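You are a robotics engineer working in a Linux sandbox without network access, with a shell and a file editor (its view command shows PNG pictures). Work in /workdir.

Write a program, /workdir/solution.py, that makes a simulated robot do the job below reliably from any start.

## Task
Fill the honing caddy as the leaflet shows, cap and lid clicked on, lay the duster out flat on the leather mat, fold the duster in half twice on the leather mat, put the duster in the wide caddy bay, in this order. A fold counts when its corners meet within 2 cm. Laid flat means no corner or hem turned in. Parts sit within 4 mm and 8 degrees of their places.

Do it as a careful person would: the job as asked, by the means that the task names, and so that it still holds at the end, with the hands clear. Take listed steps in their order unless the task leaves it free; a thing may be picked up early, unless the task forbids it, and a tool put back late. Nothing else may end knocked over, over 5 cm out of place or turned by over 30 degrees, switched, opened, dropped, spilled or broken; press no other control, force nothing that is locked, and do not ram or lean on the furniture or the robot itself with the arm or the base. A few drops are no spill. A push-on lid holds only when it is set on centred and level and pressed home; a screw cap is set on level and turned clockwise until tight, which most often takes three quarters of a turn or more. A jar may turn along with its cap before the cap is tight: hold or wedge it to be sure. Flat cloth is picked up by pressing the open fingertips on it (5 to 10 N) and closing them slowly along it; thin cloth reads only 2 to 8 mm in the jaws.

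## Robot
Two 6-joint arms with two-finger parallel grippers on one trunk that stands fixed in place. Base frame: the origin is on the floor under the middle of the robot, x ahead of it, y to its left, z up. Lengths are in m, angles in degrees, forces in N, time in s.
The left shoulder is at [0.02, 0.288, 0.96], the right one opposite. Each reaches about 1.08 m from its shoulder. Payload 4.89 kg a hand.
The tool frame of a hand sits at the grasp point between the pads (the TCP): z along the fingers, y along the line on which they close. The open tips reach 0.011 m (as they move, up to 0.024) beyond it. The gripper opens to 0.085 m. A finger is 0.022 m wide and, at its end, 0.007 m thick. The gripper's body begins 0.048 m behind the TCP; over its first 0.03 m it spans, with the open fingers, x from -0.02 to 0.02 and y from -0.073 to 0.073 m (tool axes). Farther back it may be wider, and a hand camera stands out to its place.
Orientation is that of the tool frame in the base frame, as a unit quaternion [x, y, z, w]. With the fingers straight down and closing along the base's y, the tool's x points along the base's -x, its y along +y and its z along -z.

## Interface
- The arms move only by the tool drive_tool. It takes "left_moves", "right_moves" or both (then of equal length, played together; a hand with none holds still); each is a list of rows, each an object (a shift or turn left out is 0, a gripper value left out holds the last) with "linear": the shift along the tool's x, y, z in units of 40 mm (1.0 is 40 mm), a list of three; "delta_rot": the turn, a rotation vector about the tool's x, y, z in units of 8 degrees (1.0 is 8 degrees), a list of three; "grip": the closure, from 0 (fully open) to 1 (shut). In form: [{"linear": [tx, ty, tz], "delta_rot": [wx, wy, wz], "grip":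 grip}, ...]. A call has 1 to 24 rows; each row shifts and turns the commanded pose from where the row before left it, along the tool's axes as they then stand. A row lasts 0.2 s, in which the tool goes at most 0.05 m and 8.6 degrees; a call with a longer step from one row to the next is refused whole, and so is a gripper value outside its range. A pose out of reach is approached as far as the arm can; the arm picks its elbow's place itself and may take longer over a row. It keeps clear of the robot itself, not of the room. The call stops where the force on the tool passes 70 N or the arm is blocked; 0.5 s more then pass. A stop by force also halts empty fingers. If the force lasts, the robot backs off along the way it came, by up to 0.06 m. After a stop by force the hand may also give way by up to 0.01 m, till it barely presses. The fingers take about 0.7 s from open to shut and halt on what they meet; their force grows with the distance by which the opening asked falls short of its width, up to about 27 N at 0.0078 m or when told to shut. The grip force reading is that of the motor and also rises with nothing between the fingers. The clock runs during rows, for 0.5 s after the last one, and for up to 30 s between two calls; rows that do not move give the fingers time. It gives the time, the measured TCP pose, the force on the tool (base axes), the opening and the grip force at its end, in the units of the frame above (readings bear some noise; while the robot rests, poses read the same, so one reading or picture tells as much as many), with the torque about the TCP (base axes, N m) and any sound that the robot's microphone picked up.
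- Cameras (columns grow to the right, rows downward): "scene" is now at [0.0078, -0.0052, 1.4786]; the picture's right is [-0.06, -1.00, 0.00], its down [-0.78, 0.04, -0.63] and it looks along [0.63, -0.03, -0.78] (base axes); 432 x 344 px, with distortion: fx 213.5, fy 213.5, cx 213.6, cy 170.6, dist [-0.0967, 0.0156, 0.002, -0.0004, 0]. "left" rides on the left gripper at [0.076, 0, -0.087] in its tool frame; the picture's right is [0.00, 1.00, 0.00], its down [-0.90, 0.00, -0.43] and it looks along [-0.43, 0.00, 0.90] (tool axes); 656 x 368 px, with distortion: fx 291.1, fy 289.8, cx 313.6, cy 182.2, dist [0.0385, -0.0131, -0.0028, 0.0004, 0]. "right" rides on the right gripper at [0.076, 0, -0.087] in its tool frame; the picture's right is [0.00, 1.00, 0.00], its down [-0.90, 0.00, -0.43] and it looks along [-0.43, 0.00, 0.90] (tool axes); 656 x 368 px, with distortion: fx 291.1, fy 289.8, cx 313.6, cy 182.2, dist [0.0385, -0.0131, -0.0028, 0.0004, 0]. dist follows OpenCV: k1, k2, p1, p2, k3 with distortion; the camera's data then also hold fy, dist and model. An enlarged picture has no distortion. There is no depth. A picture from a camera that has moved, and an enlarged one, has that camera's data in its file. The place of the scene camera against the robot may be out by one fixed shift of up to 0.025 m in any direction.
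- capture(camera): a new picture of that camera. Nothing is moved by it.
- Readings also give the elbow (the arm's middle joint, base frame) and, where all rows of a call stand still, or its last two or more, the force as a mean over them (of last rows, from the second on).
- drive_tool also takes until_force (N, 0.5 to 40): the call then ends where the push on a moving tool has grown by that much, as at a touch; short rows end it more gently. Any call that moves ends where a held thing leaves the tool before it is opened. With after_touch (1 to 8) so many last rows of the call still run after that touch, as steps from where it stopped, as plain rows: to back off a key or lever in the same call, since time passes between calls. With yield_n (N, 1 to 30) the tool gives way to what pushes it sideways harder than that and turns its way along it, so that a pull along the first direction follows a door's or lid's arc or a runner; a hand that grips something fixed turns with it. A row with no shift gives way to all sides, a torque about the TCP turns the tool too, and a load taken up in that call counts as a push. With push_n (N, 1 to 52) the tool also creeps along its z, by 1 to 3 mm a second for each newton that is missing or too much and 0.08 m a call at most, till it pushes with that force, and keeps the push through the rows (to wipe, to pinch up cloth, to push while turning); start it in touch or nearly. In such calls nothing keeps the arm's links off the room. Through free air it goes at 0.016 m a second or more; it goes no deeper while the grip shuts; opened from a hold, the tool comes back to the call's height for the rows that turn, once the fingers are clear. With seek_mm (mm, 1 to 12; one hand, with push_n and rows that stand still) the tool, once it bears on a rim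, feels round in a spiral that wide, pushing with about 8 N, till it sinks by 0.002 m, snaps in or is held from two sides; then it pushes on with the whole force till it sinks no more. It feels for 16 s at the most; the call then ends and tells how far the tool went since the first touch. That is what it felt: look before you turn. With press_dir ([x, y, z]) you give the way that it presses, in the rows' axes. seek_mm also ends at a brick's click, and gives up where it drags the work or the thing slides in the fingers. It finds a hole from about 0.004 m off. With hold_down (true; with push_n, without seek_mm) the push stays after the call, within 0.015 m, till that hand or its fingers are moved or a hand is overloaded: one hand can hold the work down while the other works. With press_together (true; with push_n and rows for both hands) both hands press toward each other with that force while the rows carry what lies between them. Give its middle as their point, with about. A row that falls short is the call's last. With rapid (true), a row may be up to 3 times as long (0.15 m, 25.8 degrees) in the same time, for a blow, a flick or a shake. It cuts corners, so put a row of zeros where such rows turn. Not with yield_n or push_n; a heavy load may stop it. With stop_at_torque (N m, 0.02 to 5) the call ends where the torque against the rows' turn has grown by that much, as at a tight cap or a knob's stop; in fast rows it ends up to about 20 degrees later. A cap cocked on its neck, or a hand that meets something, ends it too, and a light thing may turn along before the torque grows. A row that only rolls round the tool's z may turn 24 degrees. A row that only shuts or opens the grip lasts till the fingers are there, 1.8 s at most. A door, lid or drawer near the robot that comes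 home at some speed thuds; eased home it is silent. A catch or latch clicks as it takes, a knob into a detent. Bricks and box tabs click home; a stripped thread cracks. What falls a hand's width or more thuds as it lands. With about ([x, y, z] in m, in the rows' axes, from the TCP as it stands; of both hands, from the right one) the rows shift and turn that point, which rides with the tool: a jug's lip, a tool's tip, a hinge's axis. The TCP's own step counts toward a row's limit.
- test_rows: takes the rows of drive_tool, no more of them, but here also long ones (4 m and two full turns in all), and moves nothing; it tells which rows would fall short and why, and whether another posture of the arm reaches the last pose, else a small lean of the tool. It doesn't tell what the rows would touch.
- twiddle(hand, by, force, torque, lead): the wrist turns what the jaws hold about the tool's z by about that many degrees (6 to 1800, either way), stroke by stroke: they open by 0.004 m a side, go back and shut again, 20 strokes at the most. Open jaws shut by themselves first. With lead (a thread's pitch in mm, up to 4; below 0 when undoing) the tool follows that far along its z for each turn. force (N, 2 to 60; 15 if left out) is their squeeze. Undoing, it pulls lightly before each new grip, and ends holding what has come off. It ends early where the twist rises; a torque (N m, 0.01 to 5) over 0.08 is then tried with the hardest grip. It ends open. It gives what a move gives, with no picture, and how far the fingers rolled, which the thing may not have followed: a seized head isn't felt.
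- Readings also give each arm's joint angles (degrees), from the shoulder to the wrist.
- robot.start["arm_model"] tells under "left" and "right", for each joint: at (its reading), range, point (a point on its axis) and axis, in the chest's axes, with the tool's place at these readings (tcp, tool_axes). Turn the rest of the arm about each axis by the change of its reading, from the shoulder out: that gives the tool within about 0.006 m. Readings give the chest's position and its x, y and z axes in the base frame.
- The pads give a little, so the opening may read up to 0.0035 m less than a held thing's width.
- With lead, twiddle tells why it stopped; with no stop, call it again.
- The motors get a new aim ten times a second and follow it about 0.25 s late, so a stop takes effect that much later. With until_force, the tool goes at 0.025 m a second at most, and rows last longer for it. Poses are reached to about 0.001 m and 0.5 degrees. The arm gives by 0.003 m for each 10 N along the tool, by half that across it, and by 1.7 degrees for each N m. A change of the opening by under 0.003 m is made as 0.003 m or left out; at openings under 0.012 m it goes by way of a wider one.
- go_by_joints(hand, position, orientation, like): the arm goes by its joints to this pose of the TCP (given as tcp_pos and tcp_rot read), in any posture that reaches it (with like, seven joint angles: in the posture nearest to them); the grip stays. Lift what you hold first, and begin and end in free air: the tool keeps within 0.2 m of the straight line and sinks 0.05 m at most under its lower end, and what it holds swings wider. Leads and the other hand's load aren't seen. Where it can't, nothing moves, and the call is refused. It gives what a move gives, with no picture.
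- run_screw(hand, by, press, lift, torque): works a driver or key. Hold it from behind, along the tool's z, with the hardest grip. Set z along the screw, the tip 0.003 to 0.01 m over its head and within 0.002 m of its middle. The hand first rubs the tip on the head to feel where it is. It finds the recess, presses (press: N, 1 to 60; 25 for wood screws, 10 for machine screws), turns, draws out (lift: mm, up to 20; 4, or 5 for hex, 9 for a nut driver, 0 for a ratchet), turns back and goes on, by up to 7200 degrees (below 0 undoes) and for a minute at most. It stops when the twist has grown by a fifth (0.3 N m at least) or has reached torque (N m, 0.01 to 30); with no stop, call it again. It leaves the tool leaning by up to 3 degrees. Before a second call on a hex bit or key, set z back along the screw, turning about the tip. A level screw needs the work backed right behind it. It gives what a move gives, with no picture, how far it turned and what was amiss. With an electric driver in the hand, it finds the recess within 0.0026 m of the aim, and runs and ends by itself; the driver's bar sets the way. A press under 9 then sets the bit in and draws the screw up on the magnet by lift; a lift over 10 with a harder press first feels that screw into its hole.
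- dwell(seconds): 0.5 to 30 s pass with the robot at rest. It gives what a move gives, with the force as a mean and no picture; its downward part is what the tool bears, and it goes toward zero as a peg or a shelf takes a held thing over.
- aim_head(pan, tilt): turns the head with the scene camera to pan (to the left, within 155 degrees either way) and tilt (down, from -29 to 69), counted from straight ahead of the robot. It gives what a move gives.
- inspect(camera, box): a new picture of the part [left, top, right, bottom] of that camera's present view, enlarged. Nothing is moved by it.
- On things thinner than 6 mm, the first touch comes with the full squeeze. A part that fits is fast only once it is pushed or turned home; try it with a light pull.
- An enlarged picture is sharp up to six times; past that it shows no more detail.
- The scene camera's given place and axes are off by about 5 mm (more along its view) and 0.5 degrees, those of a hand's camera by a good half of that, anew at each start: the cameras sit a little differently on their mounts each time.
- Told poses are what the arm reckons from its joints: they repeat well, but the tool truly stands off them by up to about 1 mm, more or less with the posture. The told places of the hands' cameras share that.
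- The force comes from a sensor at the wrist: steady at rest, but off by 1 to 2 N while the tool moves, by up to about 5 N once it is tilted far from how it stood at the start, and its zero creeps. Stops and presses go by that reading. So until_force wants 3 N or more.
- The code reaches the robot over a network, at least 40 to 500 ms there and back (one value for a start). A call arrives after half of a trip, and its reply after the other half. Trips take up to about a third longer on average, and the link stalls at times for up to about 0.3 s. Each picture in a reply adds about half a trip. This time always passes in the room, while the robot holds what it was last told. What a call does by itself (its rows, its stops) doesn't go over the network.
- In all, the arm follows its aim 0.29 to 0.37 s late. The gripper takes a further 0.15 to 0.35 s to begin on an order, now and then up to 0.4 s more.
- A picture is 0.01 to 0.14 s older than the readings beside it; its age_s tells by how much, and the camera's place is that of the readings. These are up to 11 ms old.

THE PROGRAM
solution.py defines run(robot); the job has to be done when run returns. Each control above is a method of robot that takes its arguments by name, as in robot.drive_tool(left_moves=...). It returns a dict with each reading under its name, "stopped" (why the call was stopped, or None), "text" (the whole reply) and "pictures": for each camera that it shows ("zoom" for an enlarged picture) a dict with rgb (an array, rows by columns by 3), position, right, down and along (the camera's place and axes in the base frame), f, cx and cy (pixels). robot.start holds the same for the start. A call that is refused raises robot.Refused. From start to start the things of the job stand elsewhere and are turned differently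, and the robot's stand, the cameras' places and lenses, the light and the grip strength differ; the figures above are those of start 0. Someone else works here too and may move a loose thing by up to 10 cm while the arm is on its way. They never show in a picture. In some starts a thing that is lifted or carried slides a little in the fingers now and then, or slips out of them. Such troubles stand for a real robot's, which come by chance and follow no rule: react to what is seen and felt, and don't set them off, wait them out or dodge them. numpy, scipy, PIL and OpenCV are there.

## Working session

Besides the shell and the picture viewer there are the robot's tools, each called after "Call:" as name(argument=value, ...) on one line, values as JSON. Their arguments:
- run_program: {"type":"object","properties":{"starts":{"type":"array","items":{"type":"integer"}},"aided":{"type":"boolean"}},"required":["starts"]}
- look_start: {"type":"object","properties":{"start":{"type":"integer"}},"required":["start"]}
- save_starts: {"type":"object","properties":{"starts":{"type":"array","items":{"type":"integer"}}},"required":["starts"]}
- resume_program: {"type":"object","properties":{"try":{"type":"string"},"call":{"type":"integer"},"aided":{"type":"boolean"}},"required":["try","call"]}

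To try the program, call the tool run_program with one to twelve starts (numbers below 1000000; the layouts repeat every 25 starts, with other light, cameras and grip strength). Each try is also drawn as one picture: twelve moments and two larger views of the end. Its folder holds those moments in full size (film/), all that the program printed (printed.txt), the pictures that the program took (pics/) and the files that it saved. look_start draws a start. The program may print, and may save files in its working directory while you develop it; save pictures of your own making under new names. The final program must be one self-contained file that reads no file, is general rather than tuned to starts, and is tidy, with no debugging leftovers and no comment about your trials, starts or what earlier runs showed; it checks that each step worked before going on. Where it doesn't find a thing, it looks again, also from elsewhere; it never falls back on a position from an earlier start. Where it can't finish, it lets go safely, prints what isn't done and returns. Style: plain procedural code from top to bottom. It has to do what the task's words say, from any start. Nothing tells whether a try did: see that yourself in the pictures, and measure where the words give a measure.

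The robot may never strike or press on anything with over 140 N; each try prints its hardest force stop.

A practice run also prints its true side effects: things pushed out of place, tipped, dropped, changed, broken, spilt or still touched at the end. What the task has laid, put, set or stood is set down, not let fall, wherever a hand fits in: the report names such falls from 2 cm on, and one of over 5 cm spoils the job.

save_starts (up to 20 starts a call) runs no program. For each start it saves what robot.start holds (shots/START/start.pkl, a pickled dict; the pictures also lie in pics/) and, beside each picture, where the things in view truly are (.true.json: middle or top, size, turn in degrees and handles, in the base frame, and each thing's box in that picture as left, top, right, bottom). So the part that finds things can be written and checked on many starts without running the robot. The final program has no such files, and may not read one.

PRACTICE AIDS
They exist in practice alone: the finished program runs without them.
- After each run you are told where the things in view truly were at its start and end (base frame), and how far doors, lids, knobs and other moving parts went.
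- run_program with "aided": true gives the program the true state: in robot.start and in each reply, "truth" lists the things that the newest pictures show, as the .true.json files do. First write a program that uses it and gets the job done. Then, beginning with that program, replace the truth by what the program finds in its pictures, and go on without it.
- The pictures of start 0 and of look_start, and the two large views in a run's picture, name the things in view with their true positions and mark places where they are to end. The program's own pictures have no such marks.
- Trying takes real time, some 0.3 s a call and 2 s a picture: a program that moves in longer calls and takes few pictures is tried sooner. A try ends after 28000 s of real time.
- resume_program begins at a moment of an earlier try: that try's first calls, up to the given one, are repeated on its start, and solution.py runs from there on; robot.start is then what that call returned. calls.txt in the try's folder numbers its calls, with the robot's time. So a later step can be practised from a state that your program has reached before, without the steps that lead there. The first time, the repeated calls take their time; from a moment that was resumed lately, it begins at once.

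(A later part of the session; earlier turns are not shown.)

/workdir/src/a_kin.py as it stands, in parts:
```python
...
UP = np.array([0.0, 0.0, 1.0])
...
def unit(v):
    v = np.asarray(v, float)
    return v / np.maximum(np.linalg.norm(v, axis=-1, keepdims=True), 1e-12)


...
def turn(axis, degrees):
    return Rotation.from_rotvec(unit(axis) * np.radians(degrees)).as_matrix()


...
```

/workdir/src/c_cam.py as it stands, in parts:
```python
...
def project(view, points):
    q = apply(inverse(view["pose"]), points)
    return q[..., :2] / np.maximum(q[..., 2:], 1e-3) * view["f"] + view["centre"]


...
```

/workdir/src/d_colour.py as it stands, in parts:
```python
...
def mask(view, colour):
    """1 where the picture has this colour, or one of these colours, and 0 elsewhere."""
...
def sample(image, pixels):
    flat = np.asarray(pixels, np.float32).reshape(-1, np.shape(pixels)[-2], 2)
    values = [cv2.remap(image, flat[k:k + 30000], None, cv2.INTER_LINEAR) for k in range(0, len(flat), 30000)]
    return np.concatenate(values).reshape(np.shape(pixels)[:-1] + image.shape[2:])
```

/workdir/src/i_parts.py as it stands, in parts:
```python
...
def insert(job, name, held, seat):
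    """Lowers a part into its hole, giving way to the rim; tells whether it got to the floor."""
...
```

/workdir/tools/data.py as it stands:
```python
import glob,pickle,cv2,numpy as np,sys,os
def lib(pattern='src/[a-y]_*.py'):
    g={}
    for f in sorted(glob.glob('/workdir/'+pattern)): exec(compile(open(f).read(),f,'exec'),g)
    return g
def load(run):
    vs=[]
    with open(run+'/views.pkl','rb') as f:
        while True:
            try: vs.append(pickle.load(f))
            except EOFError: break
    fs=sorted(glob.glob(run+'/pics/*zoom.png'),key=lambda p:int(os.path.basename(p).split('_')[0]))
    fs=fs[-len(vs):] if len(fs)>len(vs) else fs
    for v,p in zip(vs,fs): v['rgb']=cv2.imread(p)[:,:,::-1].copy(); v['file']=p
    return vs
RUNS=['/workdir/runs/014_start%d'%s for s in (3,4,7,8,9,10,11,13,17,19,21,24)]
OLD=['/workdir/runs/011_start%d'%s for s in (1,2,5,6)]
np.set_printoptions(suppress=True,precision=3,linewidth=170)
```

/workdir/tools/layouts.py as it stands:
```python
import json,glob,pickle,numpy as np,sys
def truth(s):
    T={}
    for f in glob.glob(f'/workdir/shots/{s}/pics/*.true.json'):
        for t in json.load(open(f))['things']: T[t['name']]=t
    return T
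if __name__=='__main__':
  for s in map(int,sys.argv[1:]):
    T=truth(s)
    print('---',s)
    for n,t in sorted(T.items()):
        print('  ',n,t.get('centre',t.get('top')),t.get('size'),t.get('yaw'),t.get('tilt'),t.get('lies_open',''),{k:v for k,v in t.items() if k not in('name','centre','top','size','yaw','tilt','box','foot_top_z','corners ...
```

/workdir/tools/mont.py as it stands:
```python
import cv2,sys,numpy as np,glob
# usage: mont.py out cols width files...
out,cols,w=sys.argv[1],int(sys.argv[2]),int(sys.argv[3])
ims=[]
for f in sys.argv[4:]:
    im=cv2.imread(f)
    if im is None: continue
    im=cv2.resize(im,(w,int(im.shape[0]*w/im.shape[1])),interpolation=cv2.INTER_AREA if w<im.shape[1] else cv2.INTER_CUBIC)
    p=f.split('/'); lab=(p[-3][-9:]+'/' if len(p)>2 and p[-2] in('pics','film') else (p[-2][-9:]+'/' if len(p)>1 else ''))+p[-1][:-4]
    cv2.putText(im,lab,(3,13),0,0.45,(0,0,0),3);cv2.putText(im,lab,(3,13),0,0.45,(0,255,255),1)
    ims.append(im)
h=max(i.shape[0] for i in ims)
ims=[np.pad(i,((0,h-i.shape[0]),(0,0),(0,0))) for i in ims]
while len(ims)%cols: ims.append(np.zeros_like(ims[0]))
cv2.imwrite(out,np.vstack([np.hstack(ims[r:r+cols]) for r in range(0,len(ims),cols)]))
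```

View /workdir/pics/m1.png

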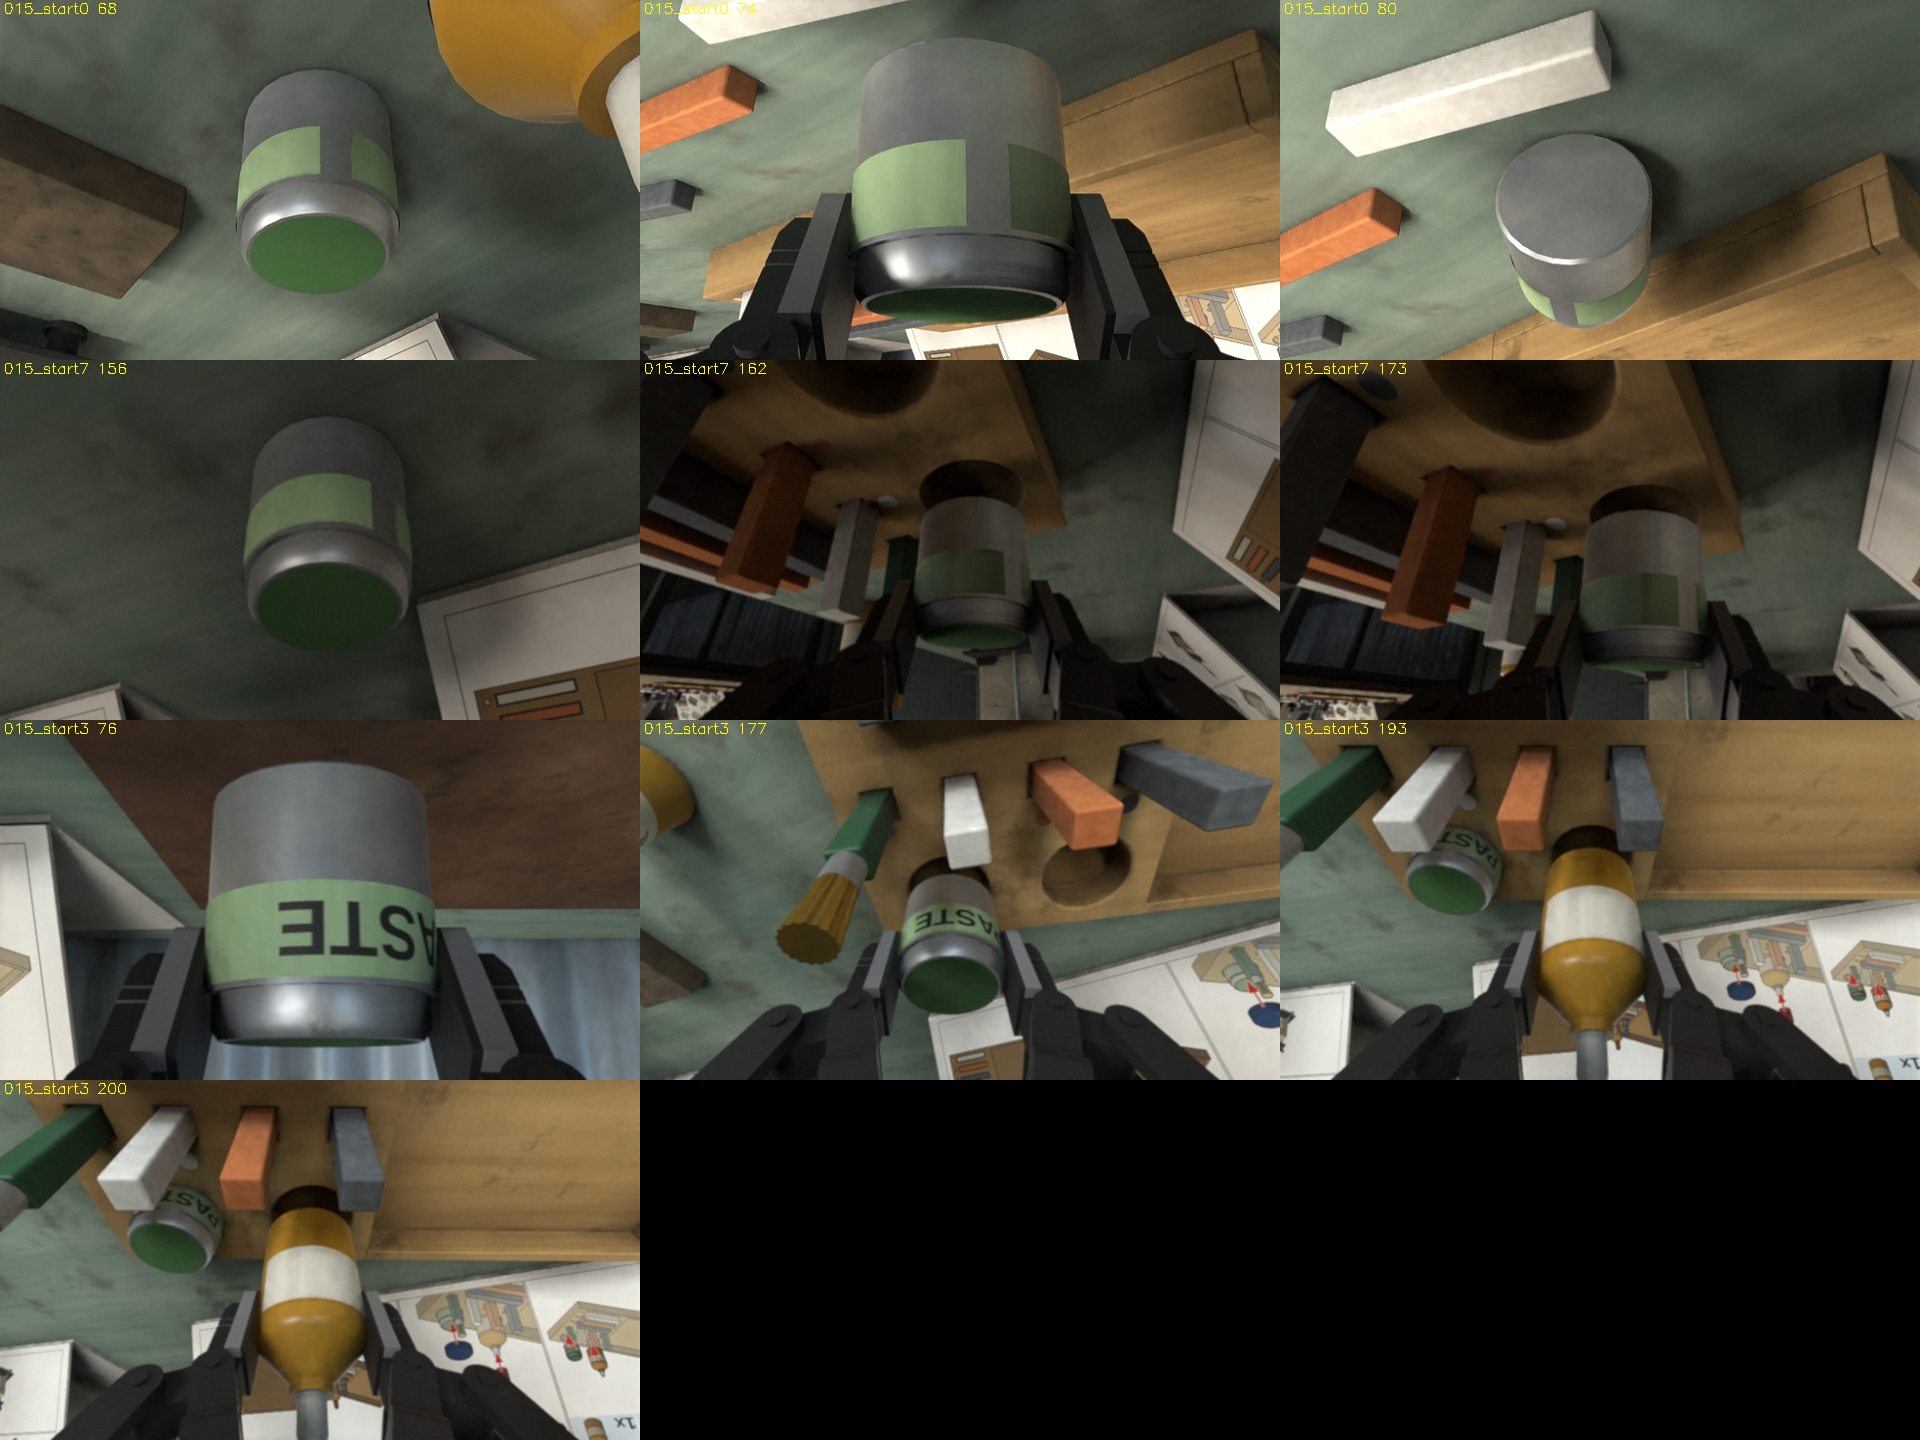

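```bash
cd /workdir && head -30 runs/015_start0/log.txt | cut -c1-160; cat > /tmp/a.py <<'E'
import sys; sys.path.insert(0,'tools')
from data import *
g=lib()
vs=load('runs/015_start0')
ims=[]
for v in vs[3:5]:
    v['rgb']=v['rgb'].astype(np.float32)
    m=g['mask'](v,'white'); im=v['rgb'][:,:,::-1].astype(np.uint8).copy(); im2=im.copy(); im2[m>0]=(255,0,255)
    ims.append(np.hstack([im,im2]))
    p=g['project'](v,v['truth']['fine slip stone']['centre']).astype(int); print(p,v['paint'])
    try: print(v['hues'][p[1]-2:p[1]+3,p[0]],v['rgb'][p[1],p[0]])
    except Exception: pass
cv2.imwrite('pics/m1.png',np.vstack(ims))
E
python /tmp/a.py; ls runs/013_start1/pics runs/012_start1/pics runs/010_start0/pics runs/009_start0/pics | head -80
```

```text
#0 > get_to_know
#0  > find_bench
#1   . 2.7 {} l10 [ 329.7  359.9 1029. ] F[ 0.1 -1.1  0.7] g85.3 r10 [ 450.5 -600.2 1049.9] F[0.  0.2 0.4] g85.3 
#3  < find_bench True 
#3  > survey
#4   . 4.5 {} r1 [ 450.7 -600.  1049.9] F[-0.2  0.5  0.2] g85.3 
#5   . 7.3 {'rapid': True} r10 [ 514.6  -39.6 1122.9] F[-0.1 -0.6  0.4] g85.3 
#7   . 9.4 {'rapid': True} r5 [ 670.1 -196.1 1121.7] F[-0.2 -0.4  0.6] g85.3 
#9   . 11.3 {'rapid': True} r5 [ 832.6 -358.6 1122.5] F[ 0.3 -0.6  0.4] g85.3 
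#11   . 13.2 {'rapid': True} r5 [ 910.  -511.7 1105.8] F[-0.3 -0.7  0.2] g85.3 
#12  < survey ok 
#12  > find_caddy
#12   < caddy_by_dots 0 dots [0. 0. 0.] [0. 0. 0.] 
#12   < caddy_by_dots 1 dots [-1.4  0.2  0. ] [0.  0.  0.1] 
#12   < caddy_by_dots 0 dots [0. 0. 0.] [0. 0. 0.] 
#12   < caddy_by_dots 5 dots [-0.9  0.5  0. ] [0. 0. 0.] 
#12   < caddy_by_dots 0 dots [0. 0. 0.] [0. 0. 0.] 
#12   < caddy_by_dots 6 dots [ 0.1 -0.   0. ] [0. 0. 0.] 
#12   < caddy_by_dots 0 dots [0. 0. 0.] [0. 0. 0.] 
#12   < caddy_by_dots 4 dots [0.2 0.3 0. ] [0. 0. 0.] 
#12  < find_caddy True 
#13  . 15.7 {'rapid': True} r5 [ 868.4 -346.2  938.5] F[ 0.2 -0.1 -0.2] g85.3 
#15  . 18.4 {'rapid': True} r9 [ 869.2 -285.4  937.6] F[ 0.3 -0.8  0.3] g85.3 
#17  . 21.0 {'rapid': True} r8 [ 887.5 -347.5  939.2] F[ 0.   0.7 -0.6] g85.3 
#18  < calibrate [-1.1 -1.7  0.3] [-0.3 -0.2 -0.1] z 739.7 
#18  < find_parts missing ['fine slip stone'] (8s cpu)
#18 < get_to_know True (10s cpu)
#18 > seat_part coarse bench stone
#18  < plan_step True cost 1.0 0/b91/r43 -> 0/b50/r40 
#18  > take coarse bench stone
[285  71] [-0.072 -0.147  4.875]
[[57.844  0.138  0.668]
 [57.797  0.139  0.668]
 [58.568  0.141  0.669]
 [59.21   0.143  0.668]
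 [58.721  0.143  0.642]] [255. 255. 248.]
[486  72] [-0.072 -0.147  4.875]
[[25.727  0.131  0.609]
 [26.378  0.133  0.607]
 [27.624  0.131  0.6  ]
 [27.444  0.127  0.536]
 [22.18   0.126  0.331]] [254. 241. 221.]
runs/009_start0/pics:
000_left.json
000_left.png
000_right.json
000_right.png
000_scene.json
000_scene.png
004_zoom.json
004_zoom.png
008_zoom.json
008_zoom.png
012_zoom.json
012_zoom.png
014_zoom.json
014_zoom.png
017_zoom.json
017_zoom.png
018_zoom.json
018_zoom.png
026_zoom.json
026_zoom.png

runs/010_start0/pics:
000_left.json
000_left.png
000_right.json
000_right.png
000_scene.json
000_scene.png
004_zoom.json
004_zoom.png
008_zoom.json
008_zoom.png
012_zoom.json
012_zoom.png
014_zoom.json
014_zoom.png
021_zoom.json
021_zoom.png

runs/012_start1/pics:
000_left.json
000_left.png
000_right.json
000_right.png
000_scene.json
000_scene.png
003_zoom.json
003_zoom.png
007_zoom.json
007_zoom.png
012_zoom.json
012_zoom.png
016_zoom.json
016_zoom.png
022_zoom.json
022_zoom.png
024_zoom.json
024_zoom.png
027_zoom.json
027_zoom.png
028_zoom.json
028_zoom.png
034_zoom.json
034_zoom.png

runs/013_start1/pics:
000_left.json
000_left.png
000_right.json
000_right.png
000_scene.json
000_scene.png
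019_zoom.json
019_zoom.png
023_zoom.json
023_zoom.png
024_zoom.json
024_zoom.png
030_zoom.json
```

View /workdir/pics/m1.png

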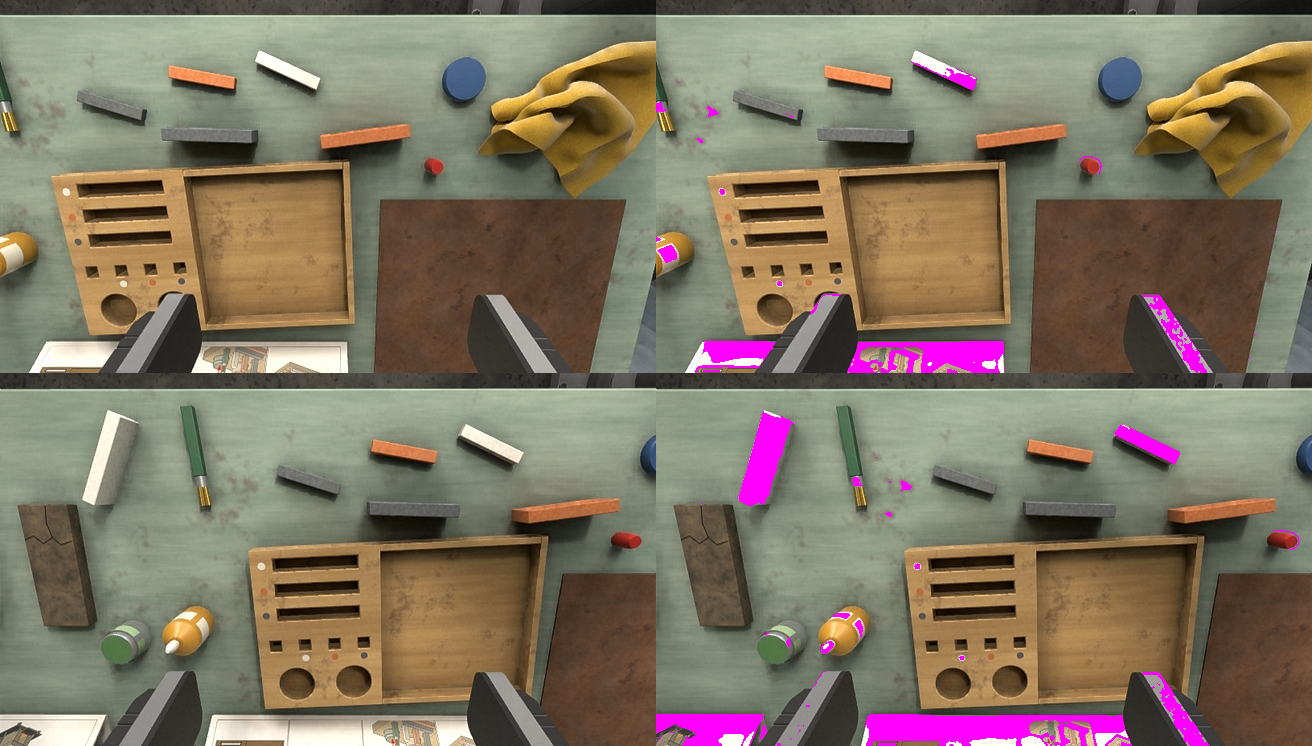

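```bash
cd /workdir && python tools/mont.py pics/m1.png 4 480 runs/012_start1/pics/*zoom.png runs/013_start1/pics/*zoom.png runs/009_start0/pics/*zoom.png
```

```text
(no output)
```

View /workdir/pics/m1.png

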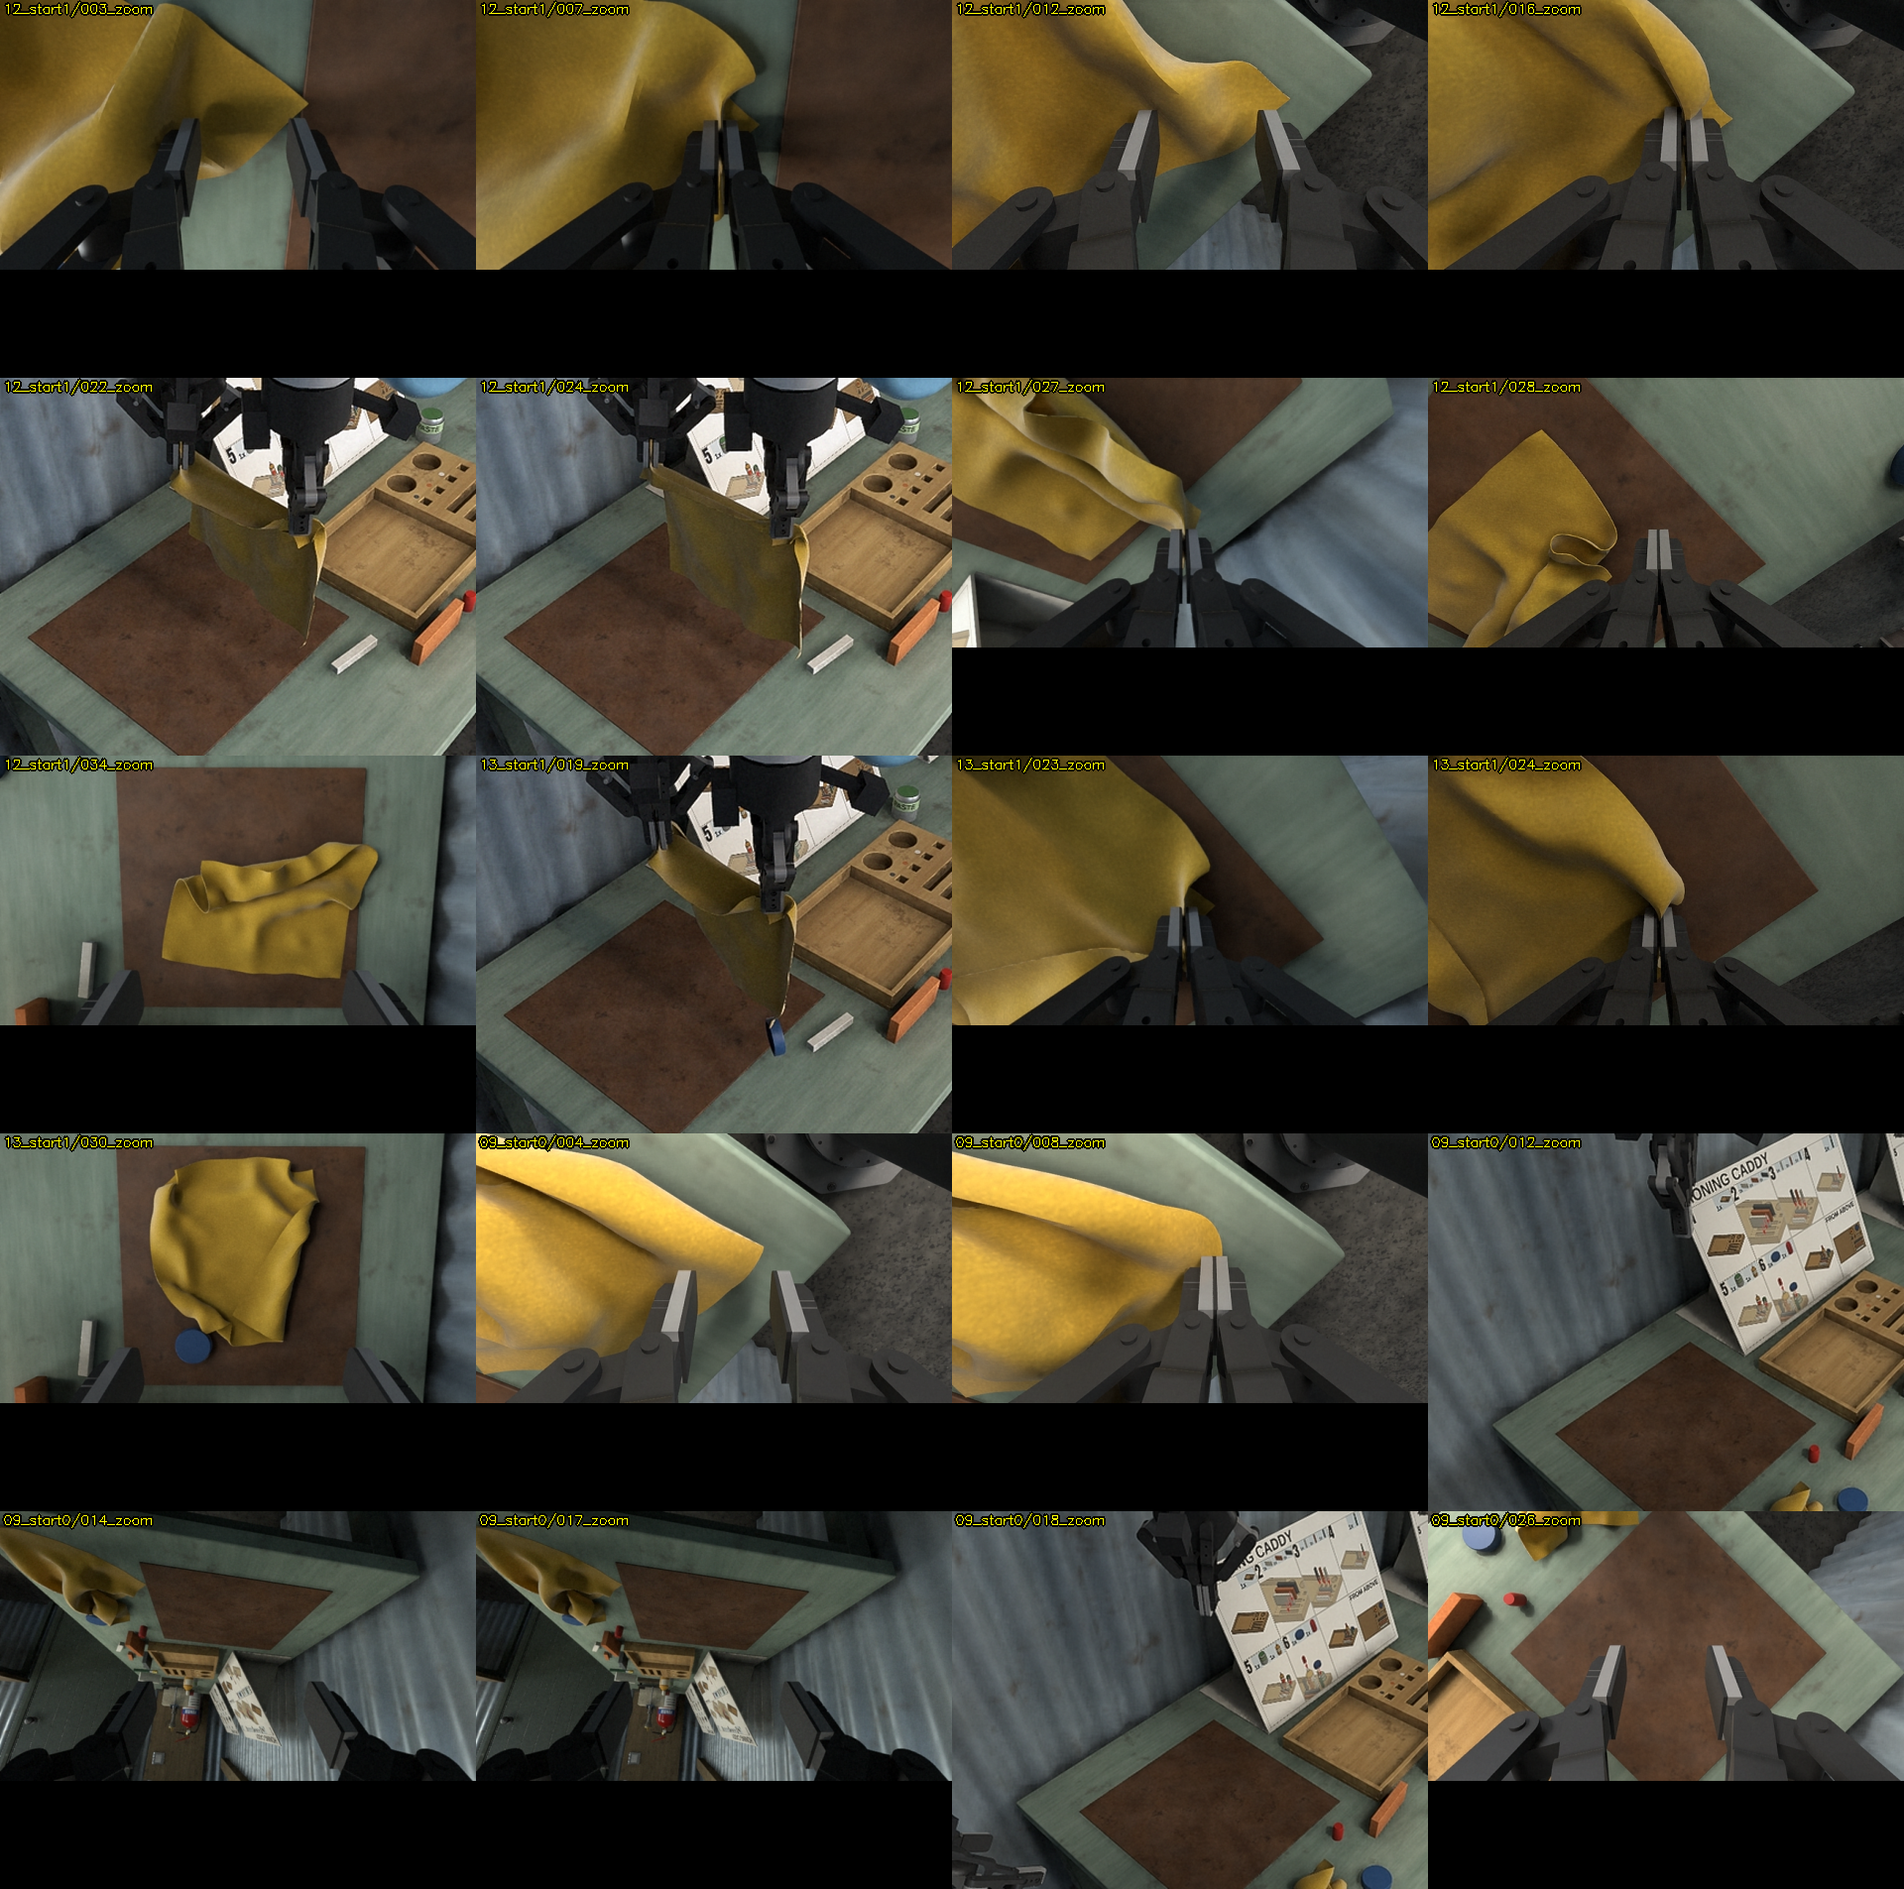

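```bash
cd /workdir && cat dev/t_see.py; grep -h "fit carry" runs/015_start*/log.txt | cut -c1-150; grep -h "fit held" runs/015_start3/log.txt | cut -c1-150; python - <<'E'
import sys; sys.path.insert(0,'/workdir/tools')
from data import *
g=lib()
print([ (s,round(float(g['bench_paint'](pickle.load(open('/workdir/shots/%d/start.pkl'%s,'rb'))['pictures']['right']['rgb'])[2]),2)) for s in range(30)])
E
```

```text
import sys,time; sys.path.insert(0,'tools')
from data import *
from layouts import truth
globals().update(lib())
NAMES={'brush':'brass wire brush','bottle':'honing oil bottle','pot':'polishing paste pot','cap':'nozzle cap','lid':'paste pot lid','caddy':'honing caddy','mat':'leather mat'}
def prep(run):
    vs=load(run); T=dict(truth(int(run.split('start')[1]))); T.update(vs[10]['truth'])
    for k,v in enumerate(vs): v['paint']=bench_paint(vs[0 if k<2 else 5]['rgb'])
    for v in vs: v['rgb']=v['rgb'].astype(np.float32)
    return vs,T
def err(name,P,T):
    if P is None: return 'NONE'
    t=T[NAMES.get(name,name)]; return '%+.1f,%+.1f'%tuple((apply(P,SHAPES[name]['middle'])-t.get('centre',t.get('top')))[:2]*1000)

def setup(run):
    vs,T=prep(run); job={'things':{},'heap':[]}
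    M=search(job,vs[:1],'mat'); out=[err('mat',M,T),round(wrap(bearing(M[:,0])+45,90),1)]
    job['bench']=pose(M[:3,3],turn(UP,wrap(bearing(M[:,0])+45,90)-45))
    C=search(job,vs[:1],'caddy'); out+=[err('caddy',C,T)]
    C=search(job,vs[4:7],'caddy'); out+=[err('caddy',C,T)]
    (C,n),(_,n2)=sorted([caddy_by_dots(job,vs[5],C@pose(axes=turn(UP,a)),[.01,.01,0,0,0,2],.01) for a in(0,180)],key=lambda c:-c[1])
    job['things']['caddy']=C; out+=[n,n2,[len(find_dots(job,v,C,.013)[0]) for v in vs[4:11]]]
    E,C=calibrate(job,vs[4:7],vs[7:11]); job['things']['caddy']=C; job['E']=E
    for v in vs[2:11]: v['pose']=v['told']@E; v.pop('clear',None)
    M=search(job,vs[2:3],'mat'); out+=[err('caddy',C,T),round(wrap(bearing(C[:,0])-T['honing caddy']['yaw']),1),err('mat',M,T),round(wrap(bearing(M[:,0])+45,90),2),(E[:3,3]*1000).round(1),turn_between(np.eye(4),E).round(2)]
    job['bench']=pose(M[:3,3],turn(UP,wrap(bearing(M[:,0])+45,90)-45))
    return job,vs,T,out
if __name__=='__main__':
  for run in RUNS+OLD[1:2]:
    t=time.time(); job,vs,T,out=setup(run); print(run[-7:],*out,round(time.time()-t,1)); out=[]
    for n in list(SHAPES)[2:]:
        P=search(job,vs[3:7],n)
        if P is None: out.append(n+' NONE'); continue
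        _,m,s=fit(job,vs[3:7],n,P,[.01,.01,0,0,0,5],0.003); job['things'][n]=P
        out.append('%s %.2f'%(err(n,P,T),m))
    print('    ',*out,round(time.time()-t,1),sep='|')
#34  fit carry coarse bench stone [ 1.3 -0.9 -1.6] [-0.   0.   0.1] match 1.00 seen 0.91
#50  fit carry medium bench stone [ 0.9 -0.6 -1.2] [-0.1 -0.1 -0.5] match 0.90 seen 0.91
#66  fit carry fine bench stone [-0.  -0.4 -1.7] [0.1 0.3 0.2] match 1.00 seen 0.88
#80  fit carry pot [0. 0. 0.] [0. 0. 0.] match 0.00 seen 1.22
#121  fit carry fine slip stone [ 3.9 -2.7 -2.9] [-0.  -0.1  2. ] match 0.91 seen 0.69
#137  fit carry medium slip stone [ 0.8 -1.4 -1.7] [-0.1  0.1 -1.3] match 1.00 seen 0.70
#151  fit carry coarse slip stone [ 2.9 -3.3 -2.5] [-0.5  0.2 -0.5] match 0.98 seen 0.70
#167  fit carry brush [ 1.   0.  -0.6] [ 0.1 -0.   0.4] match 0.95 seen 0.98
#34  fit carry coarse bench stone [ 0.3 -0.6 -1.8] [0.1 0.1 0.1] match 0.98 seen 0.88
#52  fit carry medium bench stone [-0.9  1.7  0.5] [ 0.7  0.1 -0.4] match 0.89 seen 0.88
#68  fit carry fine bench stone [ 0.7 -0.5 -1.1] [0.1 0.3 0.1] match 1.00 seen 0.91
#82  fit carry pot [-0.1  0.3  0.8] [ 0.6 -0.7  0.8] match 0.95 seen 1.25
#98  fit carry fine slip stone [0.8 1.  0. ] [ 0.1  0.1 -0. ] match 0.63 seen 0.72
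#113  fit carry medium slip stone [ 0.  -1.2 -1.1] [-0.6 -0.6 -1.5] match 1.00 seen 0.80
#130  fit carry coarse slip stone [ 0.  -1.  -1.1] [-0.6 -0.6  0.1] match 0.96 seen 0.80
#144  fit carry brush [-0.5  0.1 -2.5] [ 0.4  0.  -0.2] match 0.93 seen 1.30
#159  fit carry brush [ 2.3  1.5 -2.6] [-0.1  0.1  0.4] match 0.92 seen 0.98
#185  fit carry pot [-0.8  0.5  1.8] [ 0.9 -0.8  0.4] match 1.00 seen 1.00
#212  fit carry bottle [ 0.3  0.4 -1.3] [0.2 0.7 0.1] match 0.76 seen 0.84
#32  fit carry coarse bench stone [ 1.4 -1.6 -1.4] [-0.1 -0.  -0. ] match 0.95 seen 0.92
#46  fit carry medium bench stone [ 0.8 -1.2  0.2] [ 0.2  0.  -0.1] match 0.73 seen 0.92
#61  fit carry fine bench stone [ 0.1  0.5 -1.2] [ 0.1  0.1 -0.1] match 1.00 seen 1.00
#84  fit carry fine slip stone [ 3.1 -2.9 -2.6] [ 0.2 -0.3  0.7] match 0.91 seen 0.69
#107  fit carry medium slip stone [-0.5  0.4 -0.6] [-0.1 -0.1 -1.4] match 0.96 seen 0.72
#123  fit carry coarse slip stone [ 0.5  1.4 -0.8] [0.2 0.  0.5] match 1.00 seen 0.70
#138  fit carry brush [-0.8 -0.3 -2.1] [ 0.  -0.3  0.2] match 0.98 seen 1.25
#154  fit carry brush [ 2.1  2.4 -2.3] [-0.1  0.1  0.1] match 0.89 seen 1.00
#26   fit held_as_seen coarse bench stone [-0.4 -1.2 -1.3] [ 0.2 -0.3  0.2] match 1.00 seen 0.58
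#26   fit held_as_seen coarse bench stone [ 1.3 -2.8 -4.3] [-3.2 -3.6  0.2] match 0.97 seen 0.58
#42   fit held_as_seen medium bench stone [-0.  -1.4 -1.2] [ 0.4 -0.5  0.1] match 0.97 seen 0.59
#42   fit held_as_seen medium bench stone [ 0.9 -2.4 -3. ] [-1.5 -2.2  0.1] match 0.97 seen 0.58
#60   fit held_as_seen fine bench stone [-0.4 -1.3 -0.5] [ 0.2 -0.3 -0.1] match 1.00 seen 0.56
#60   fit held_as_seen fine bench stone [-0.1 -1.6 -1.4] [-1.2 -1.6 -0.2] match 1.00 seen 0.56
#76   fit held_as_seen pot [-0.2 -0.4  0.5] [-0.1  0.  -0. ] match 0.57 seen 1.25
#76   fit held_as_seen pot [-0.3 -0.4  0.5] [-0.1  0.1 -0. ] match 0.57 seen 1.25
#90   fit held_as_seen fine slip stone [ 0.  -0.5 -0.6] [-0.1 -0.1  0. ] match 0.57 seen 0.62
#90   fit held_as_seen fine slip stone [-0.6 -1.1 -0.5] [-2.5  2.5  0. ] match 0.59 seen 0.61
#107   fit held_as_seen medium slip stone [-0.3 -0.1 -0.6] [ 0.1 -0.4 -0. ] match 1.00 seen 0.44
#107   fit held_as_seen medium slip stone [-0.  -0.5 -5.4] [ 0.7  0.1 -0.1] match 0.93 seen 0.45
#122   fit held_as_seen coarse slip stone [-0.4  0.1 -0.3] [ 0.2 -0.3 -0. ] match 0.96 seen 0.42
#122   fit held_as_seen coarse slip stone [-0.3 -0.1 -2. ] [ 0.3 -0.1 -0. ] match 0.96 seen 0.44
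#138   fit held_as_seen brush [-1.6  1.6 -0.7] [-0.1 -0.1  0. ] match 0.85 seen 0.73
#138   fit held_as_seen brush [-2.3  2.7 -2.8] [0.6 0.3 0. ] match 0.83 seen 0.73
#152   fit held_as_seen brush [0.9 0.5 0.5] [-0.1 -0.2  0. ] match 0.97 seen 0.55
#152   fit held_as_seen brush [ 3.6  3.  -1.5] [ 1.7 -2.2  0. ] match 0.97 seen 0.56
#177   fit held_as_seen pot [-0.2 -0.2  1.1] [ 0.4 -0.1  0. ] match 0.51 seen 1.11
#177   fit held_as_seen pot [0.5 0.1 0.8] [ 0.6 -0.7  0. ] match 0.51 seen 1.11
#193   fit held_as_seen bottle [ 0.7  0.4 -0.7] [-0.  -0.2  0. ] match 0.81 seen 0.84
#193   fit held_as_seen bottle [ 0.7  0.4 -0.7] [ 0.1 -0.3  0. ] match 0.82 seen 0.86
#200   fit held_as_seen bottle [-0.  -0.  -0.1] [0. 0. 0.] match 0.82 seen 0.86
#200   fit held_as_seen bottle [-0.  -0.  -0.1] [0.1 0.  0. ] match 0.82 seen 0.86
#220   fit held_as_seen lid [ 0.6  0.3 -1. ] [-0.1  0.  -0. ] match 0.61 seen 0.72
#220   fit held_as_seen lid [ 3.   3.2 -3.5] [ 1.6 -1.9 -0. ] match 0.62 seen 0.73
#228   fit held_as_seen lid [0.2 0.2 1.8] [ 0.1 -0.2  0. ] match 0.68 seen 0.69
#228   fit held_as_seen lid [1.1 1.3 0.9] [ 0.8 -0.9 -0. ] match 0.71 seen 0.70
#236   fit held_as_seen lid [-0.   0.1  1. ] [ 0.1 -0.1 -0. ] match 0.66 seen 0.64
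#236   fit held_as_seen lid [ 1.3  1.5 -0.2] [ 1.1 -1.2 -0. ] match 0.65 seen 0.67
[(0, 5.03), (1, 4.59), (2, 4.79), (3, 4.8), (4, 4.55), (5, 4.64), (6, 4.77), (7, 4.34), (8, 4.55), (9, 4.74), (10, 4.75), (11, 4.72), (12, 4.77), (13, 4.74), (14, 4.74), (15, 4.63), (16, 4.87), (17, 4.57), (18, 4.65), (19, 4.72), (20, 4.61), (21, 4.63), (22, 4.61), (23, 4.8), (24, 4.6), (25, 4.88), (26, 4.65), (27, 4.59), (28, 4.58), (29, 4.61)]
```

```bash
cd /workdir && cat > /tmp/a.py <<'E'
import sys; sys.path.insert(0,'tools')
from data import *
g=lib(); globals().update({k:v for k,v in g.items() if not k.startswith('__')})
ims=[]
for run,ns in (('015_start0',(68,74)),('015_start7',(156,162)),('015_start3',(76,177))):
    for v in load('runs/'+run):
        if v['n'] not in ns: continue
        t=v['truth'].get('polishing paste pot'); c=np.array(t['centre'])-.024*UP
        v['rgb']=v['rgb'].astype(np.float32); mask(v,'paste')
        eye=v['pose'][:3,3]; d=unit((eye-c)*[1,1,0])
        d=turn(UP,-25)@d
        zs=np.arange(2,40,1); p=project(v,c+.022*d+zs[:,None]*UP/1000)
        h=sample(v['hues'],p); print(run,v['n'],'label z',zs[(h[:,0]<-60)][[0,-1]],'label',np.median(h[h[:,0]<-60],0),'body',np.median(h[:15],0))
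        im=v['rgb'][:,:,::-1].astype(np.uint8).copy()
        g['COLOURS']['steel']=(0,110,.07,.3,-2,2)
        im[mask(v,'steel')>0]//=2;im[mask(v,'steel')>0]+=np.uint8([127,0,127]); im[mask(v,'paste')>0]=(0,255,0)
        ims.append(cv2.resize(im,(560,315)))
cv2.imwrite('pics/m1.png',np.vstack([np.hstack(ims[k:k+3]) for k in range(0,len(ims),3)]))
E
python /tmp/a.py
```

```text
015_start0 68 label z [21 37] label [-111.625    0.149   -0.486] body [80.034  0.081 -0.53 ]
015_start0 74 label z [23 38] label [-111.732    0.152   -0.672] body [27.045  0.045 -0.285]
015_start7 156 label z [23 39] label [-119.8      0.159    0.069] body [70.521  0.097 -0.288]
015_start7 162 label z [24 38] label [-88.013   0.262  -0.704] body [19.28   0.124 -0.078]
015_start3 76 label z [23 38] label [-124.413    0.138    0.15 ] body [47.266  0.141 -0.122]
015_start3 177 label z [22 38] label [-94.594   0.149  -0.027] body [ 3.077  0.193 -0.272]
```

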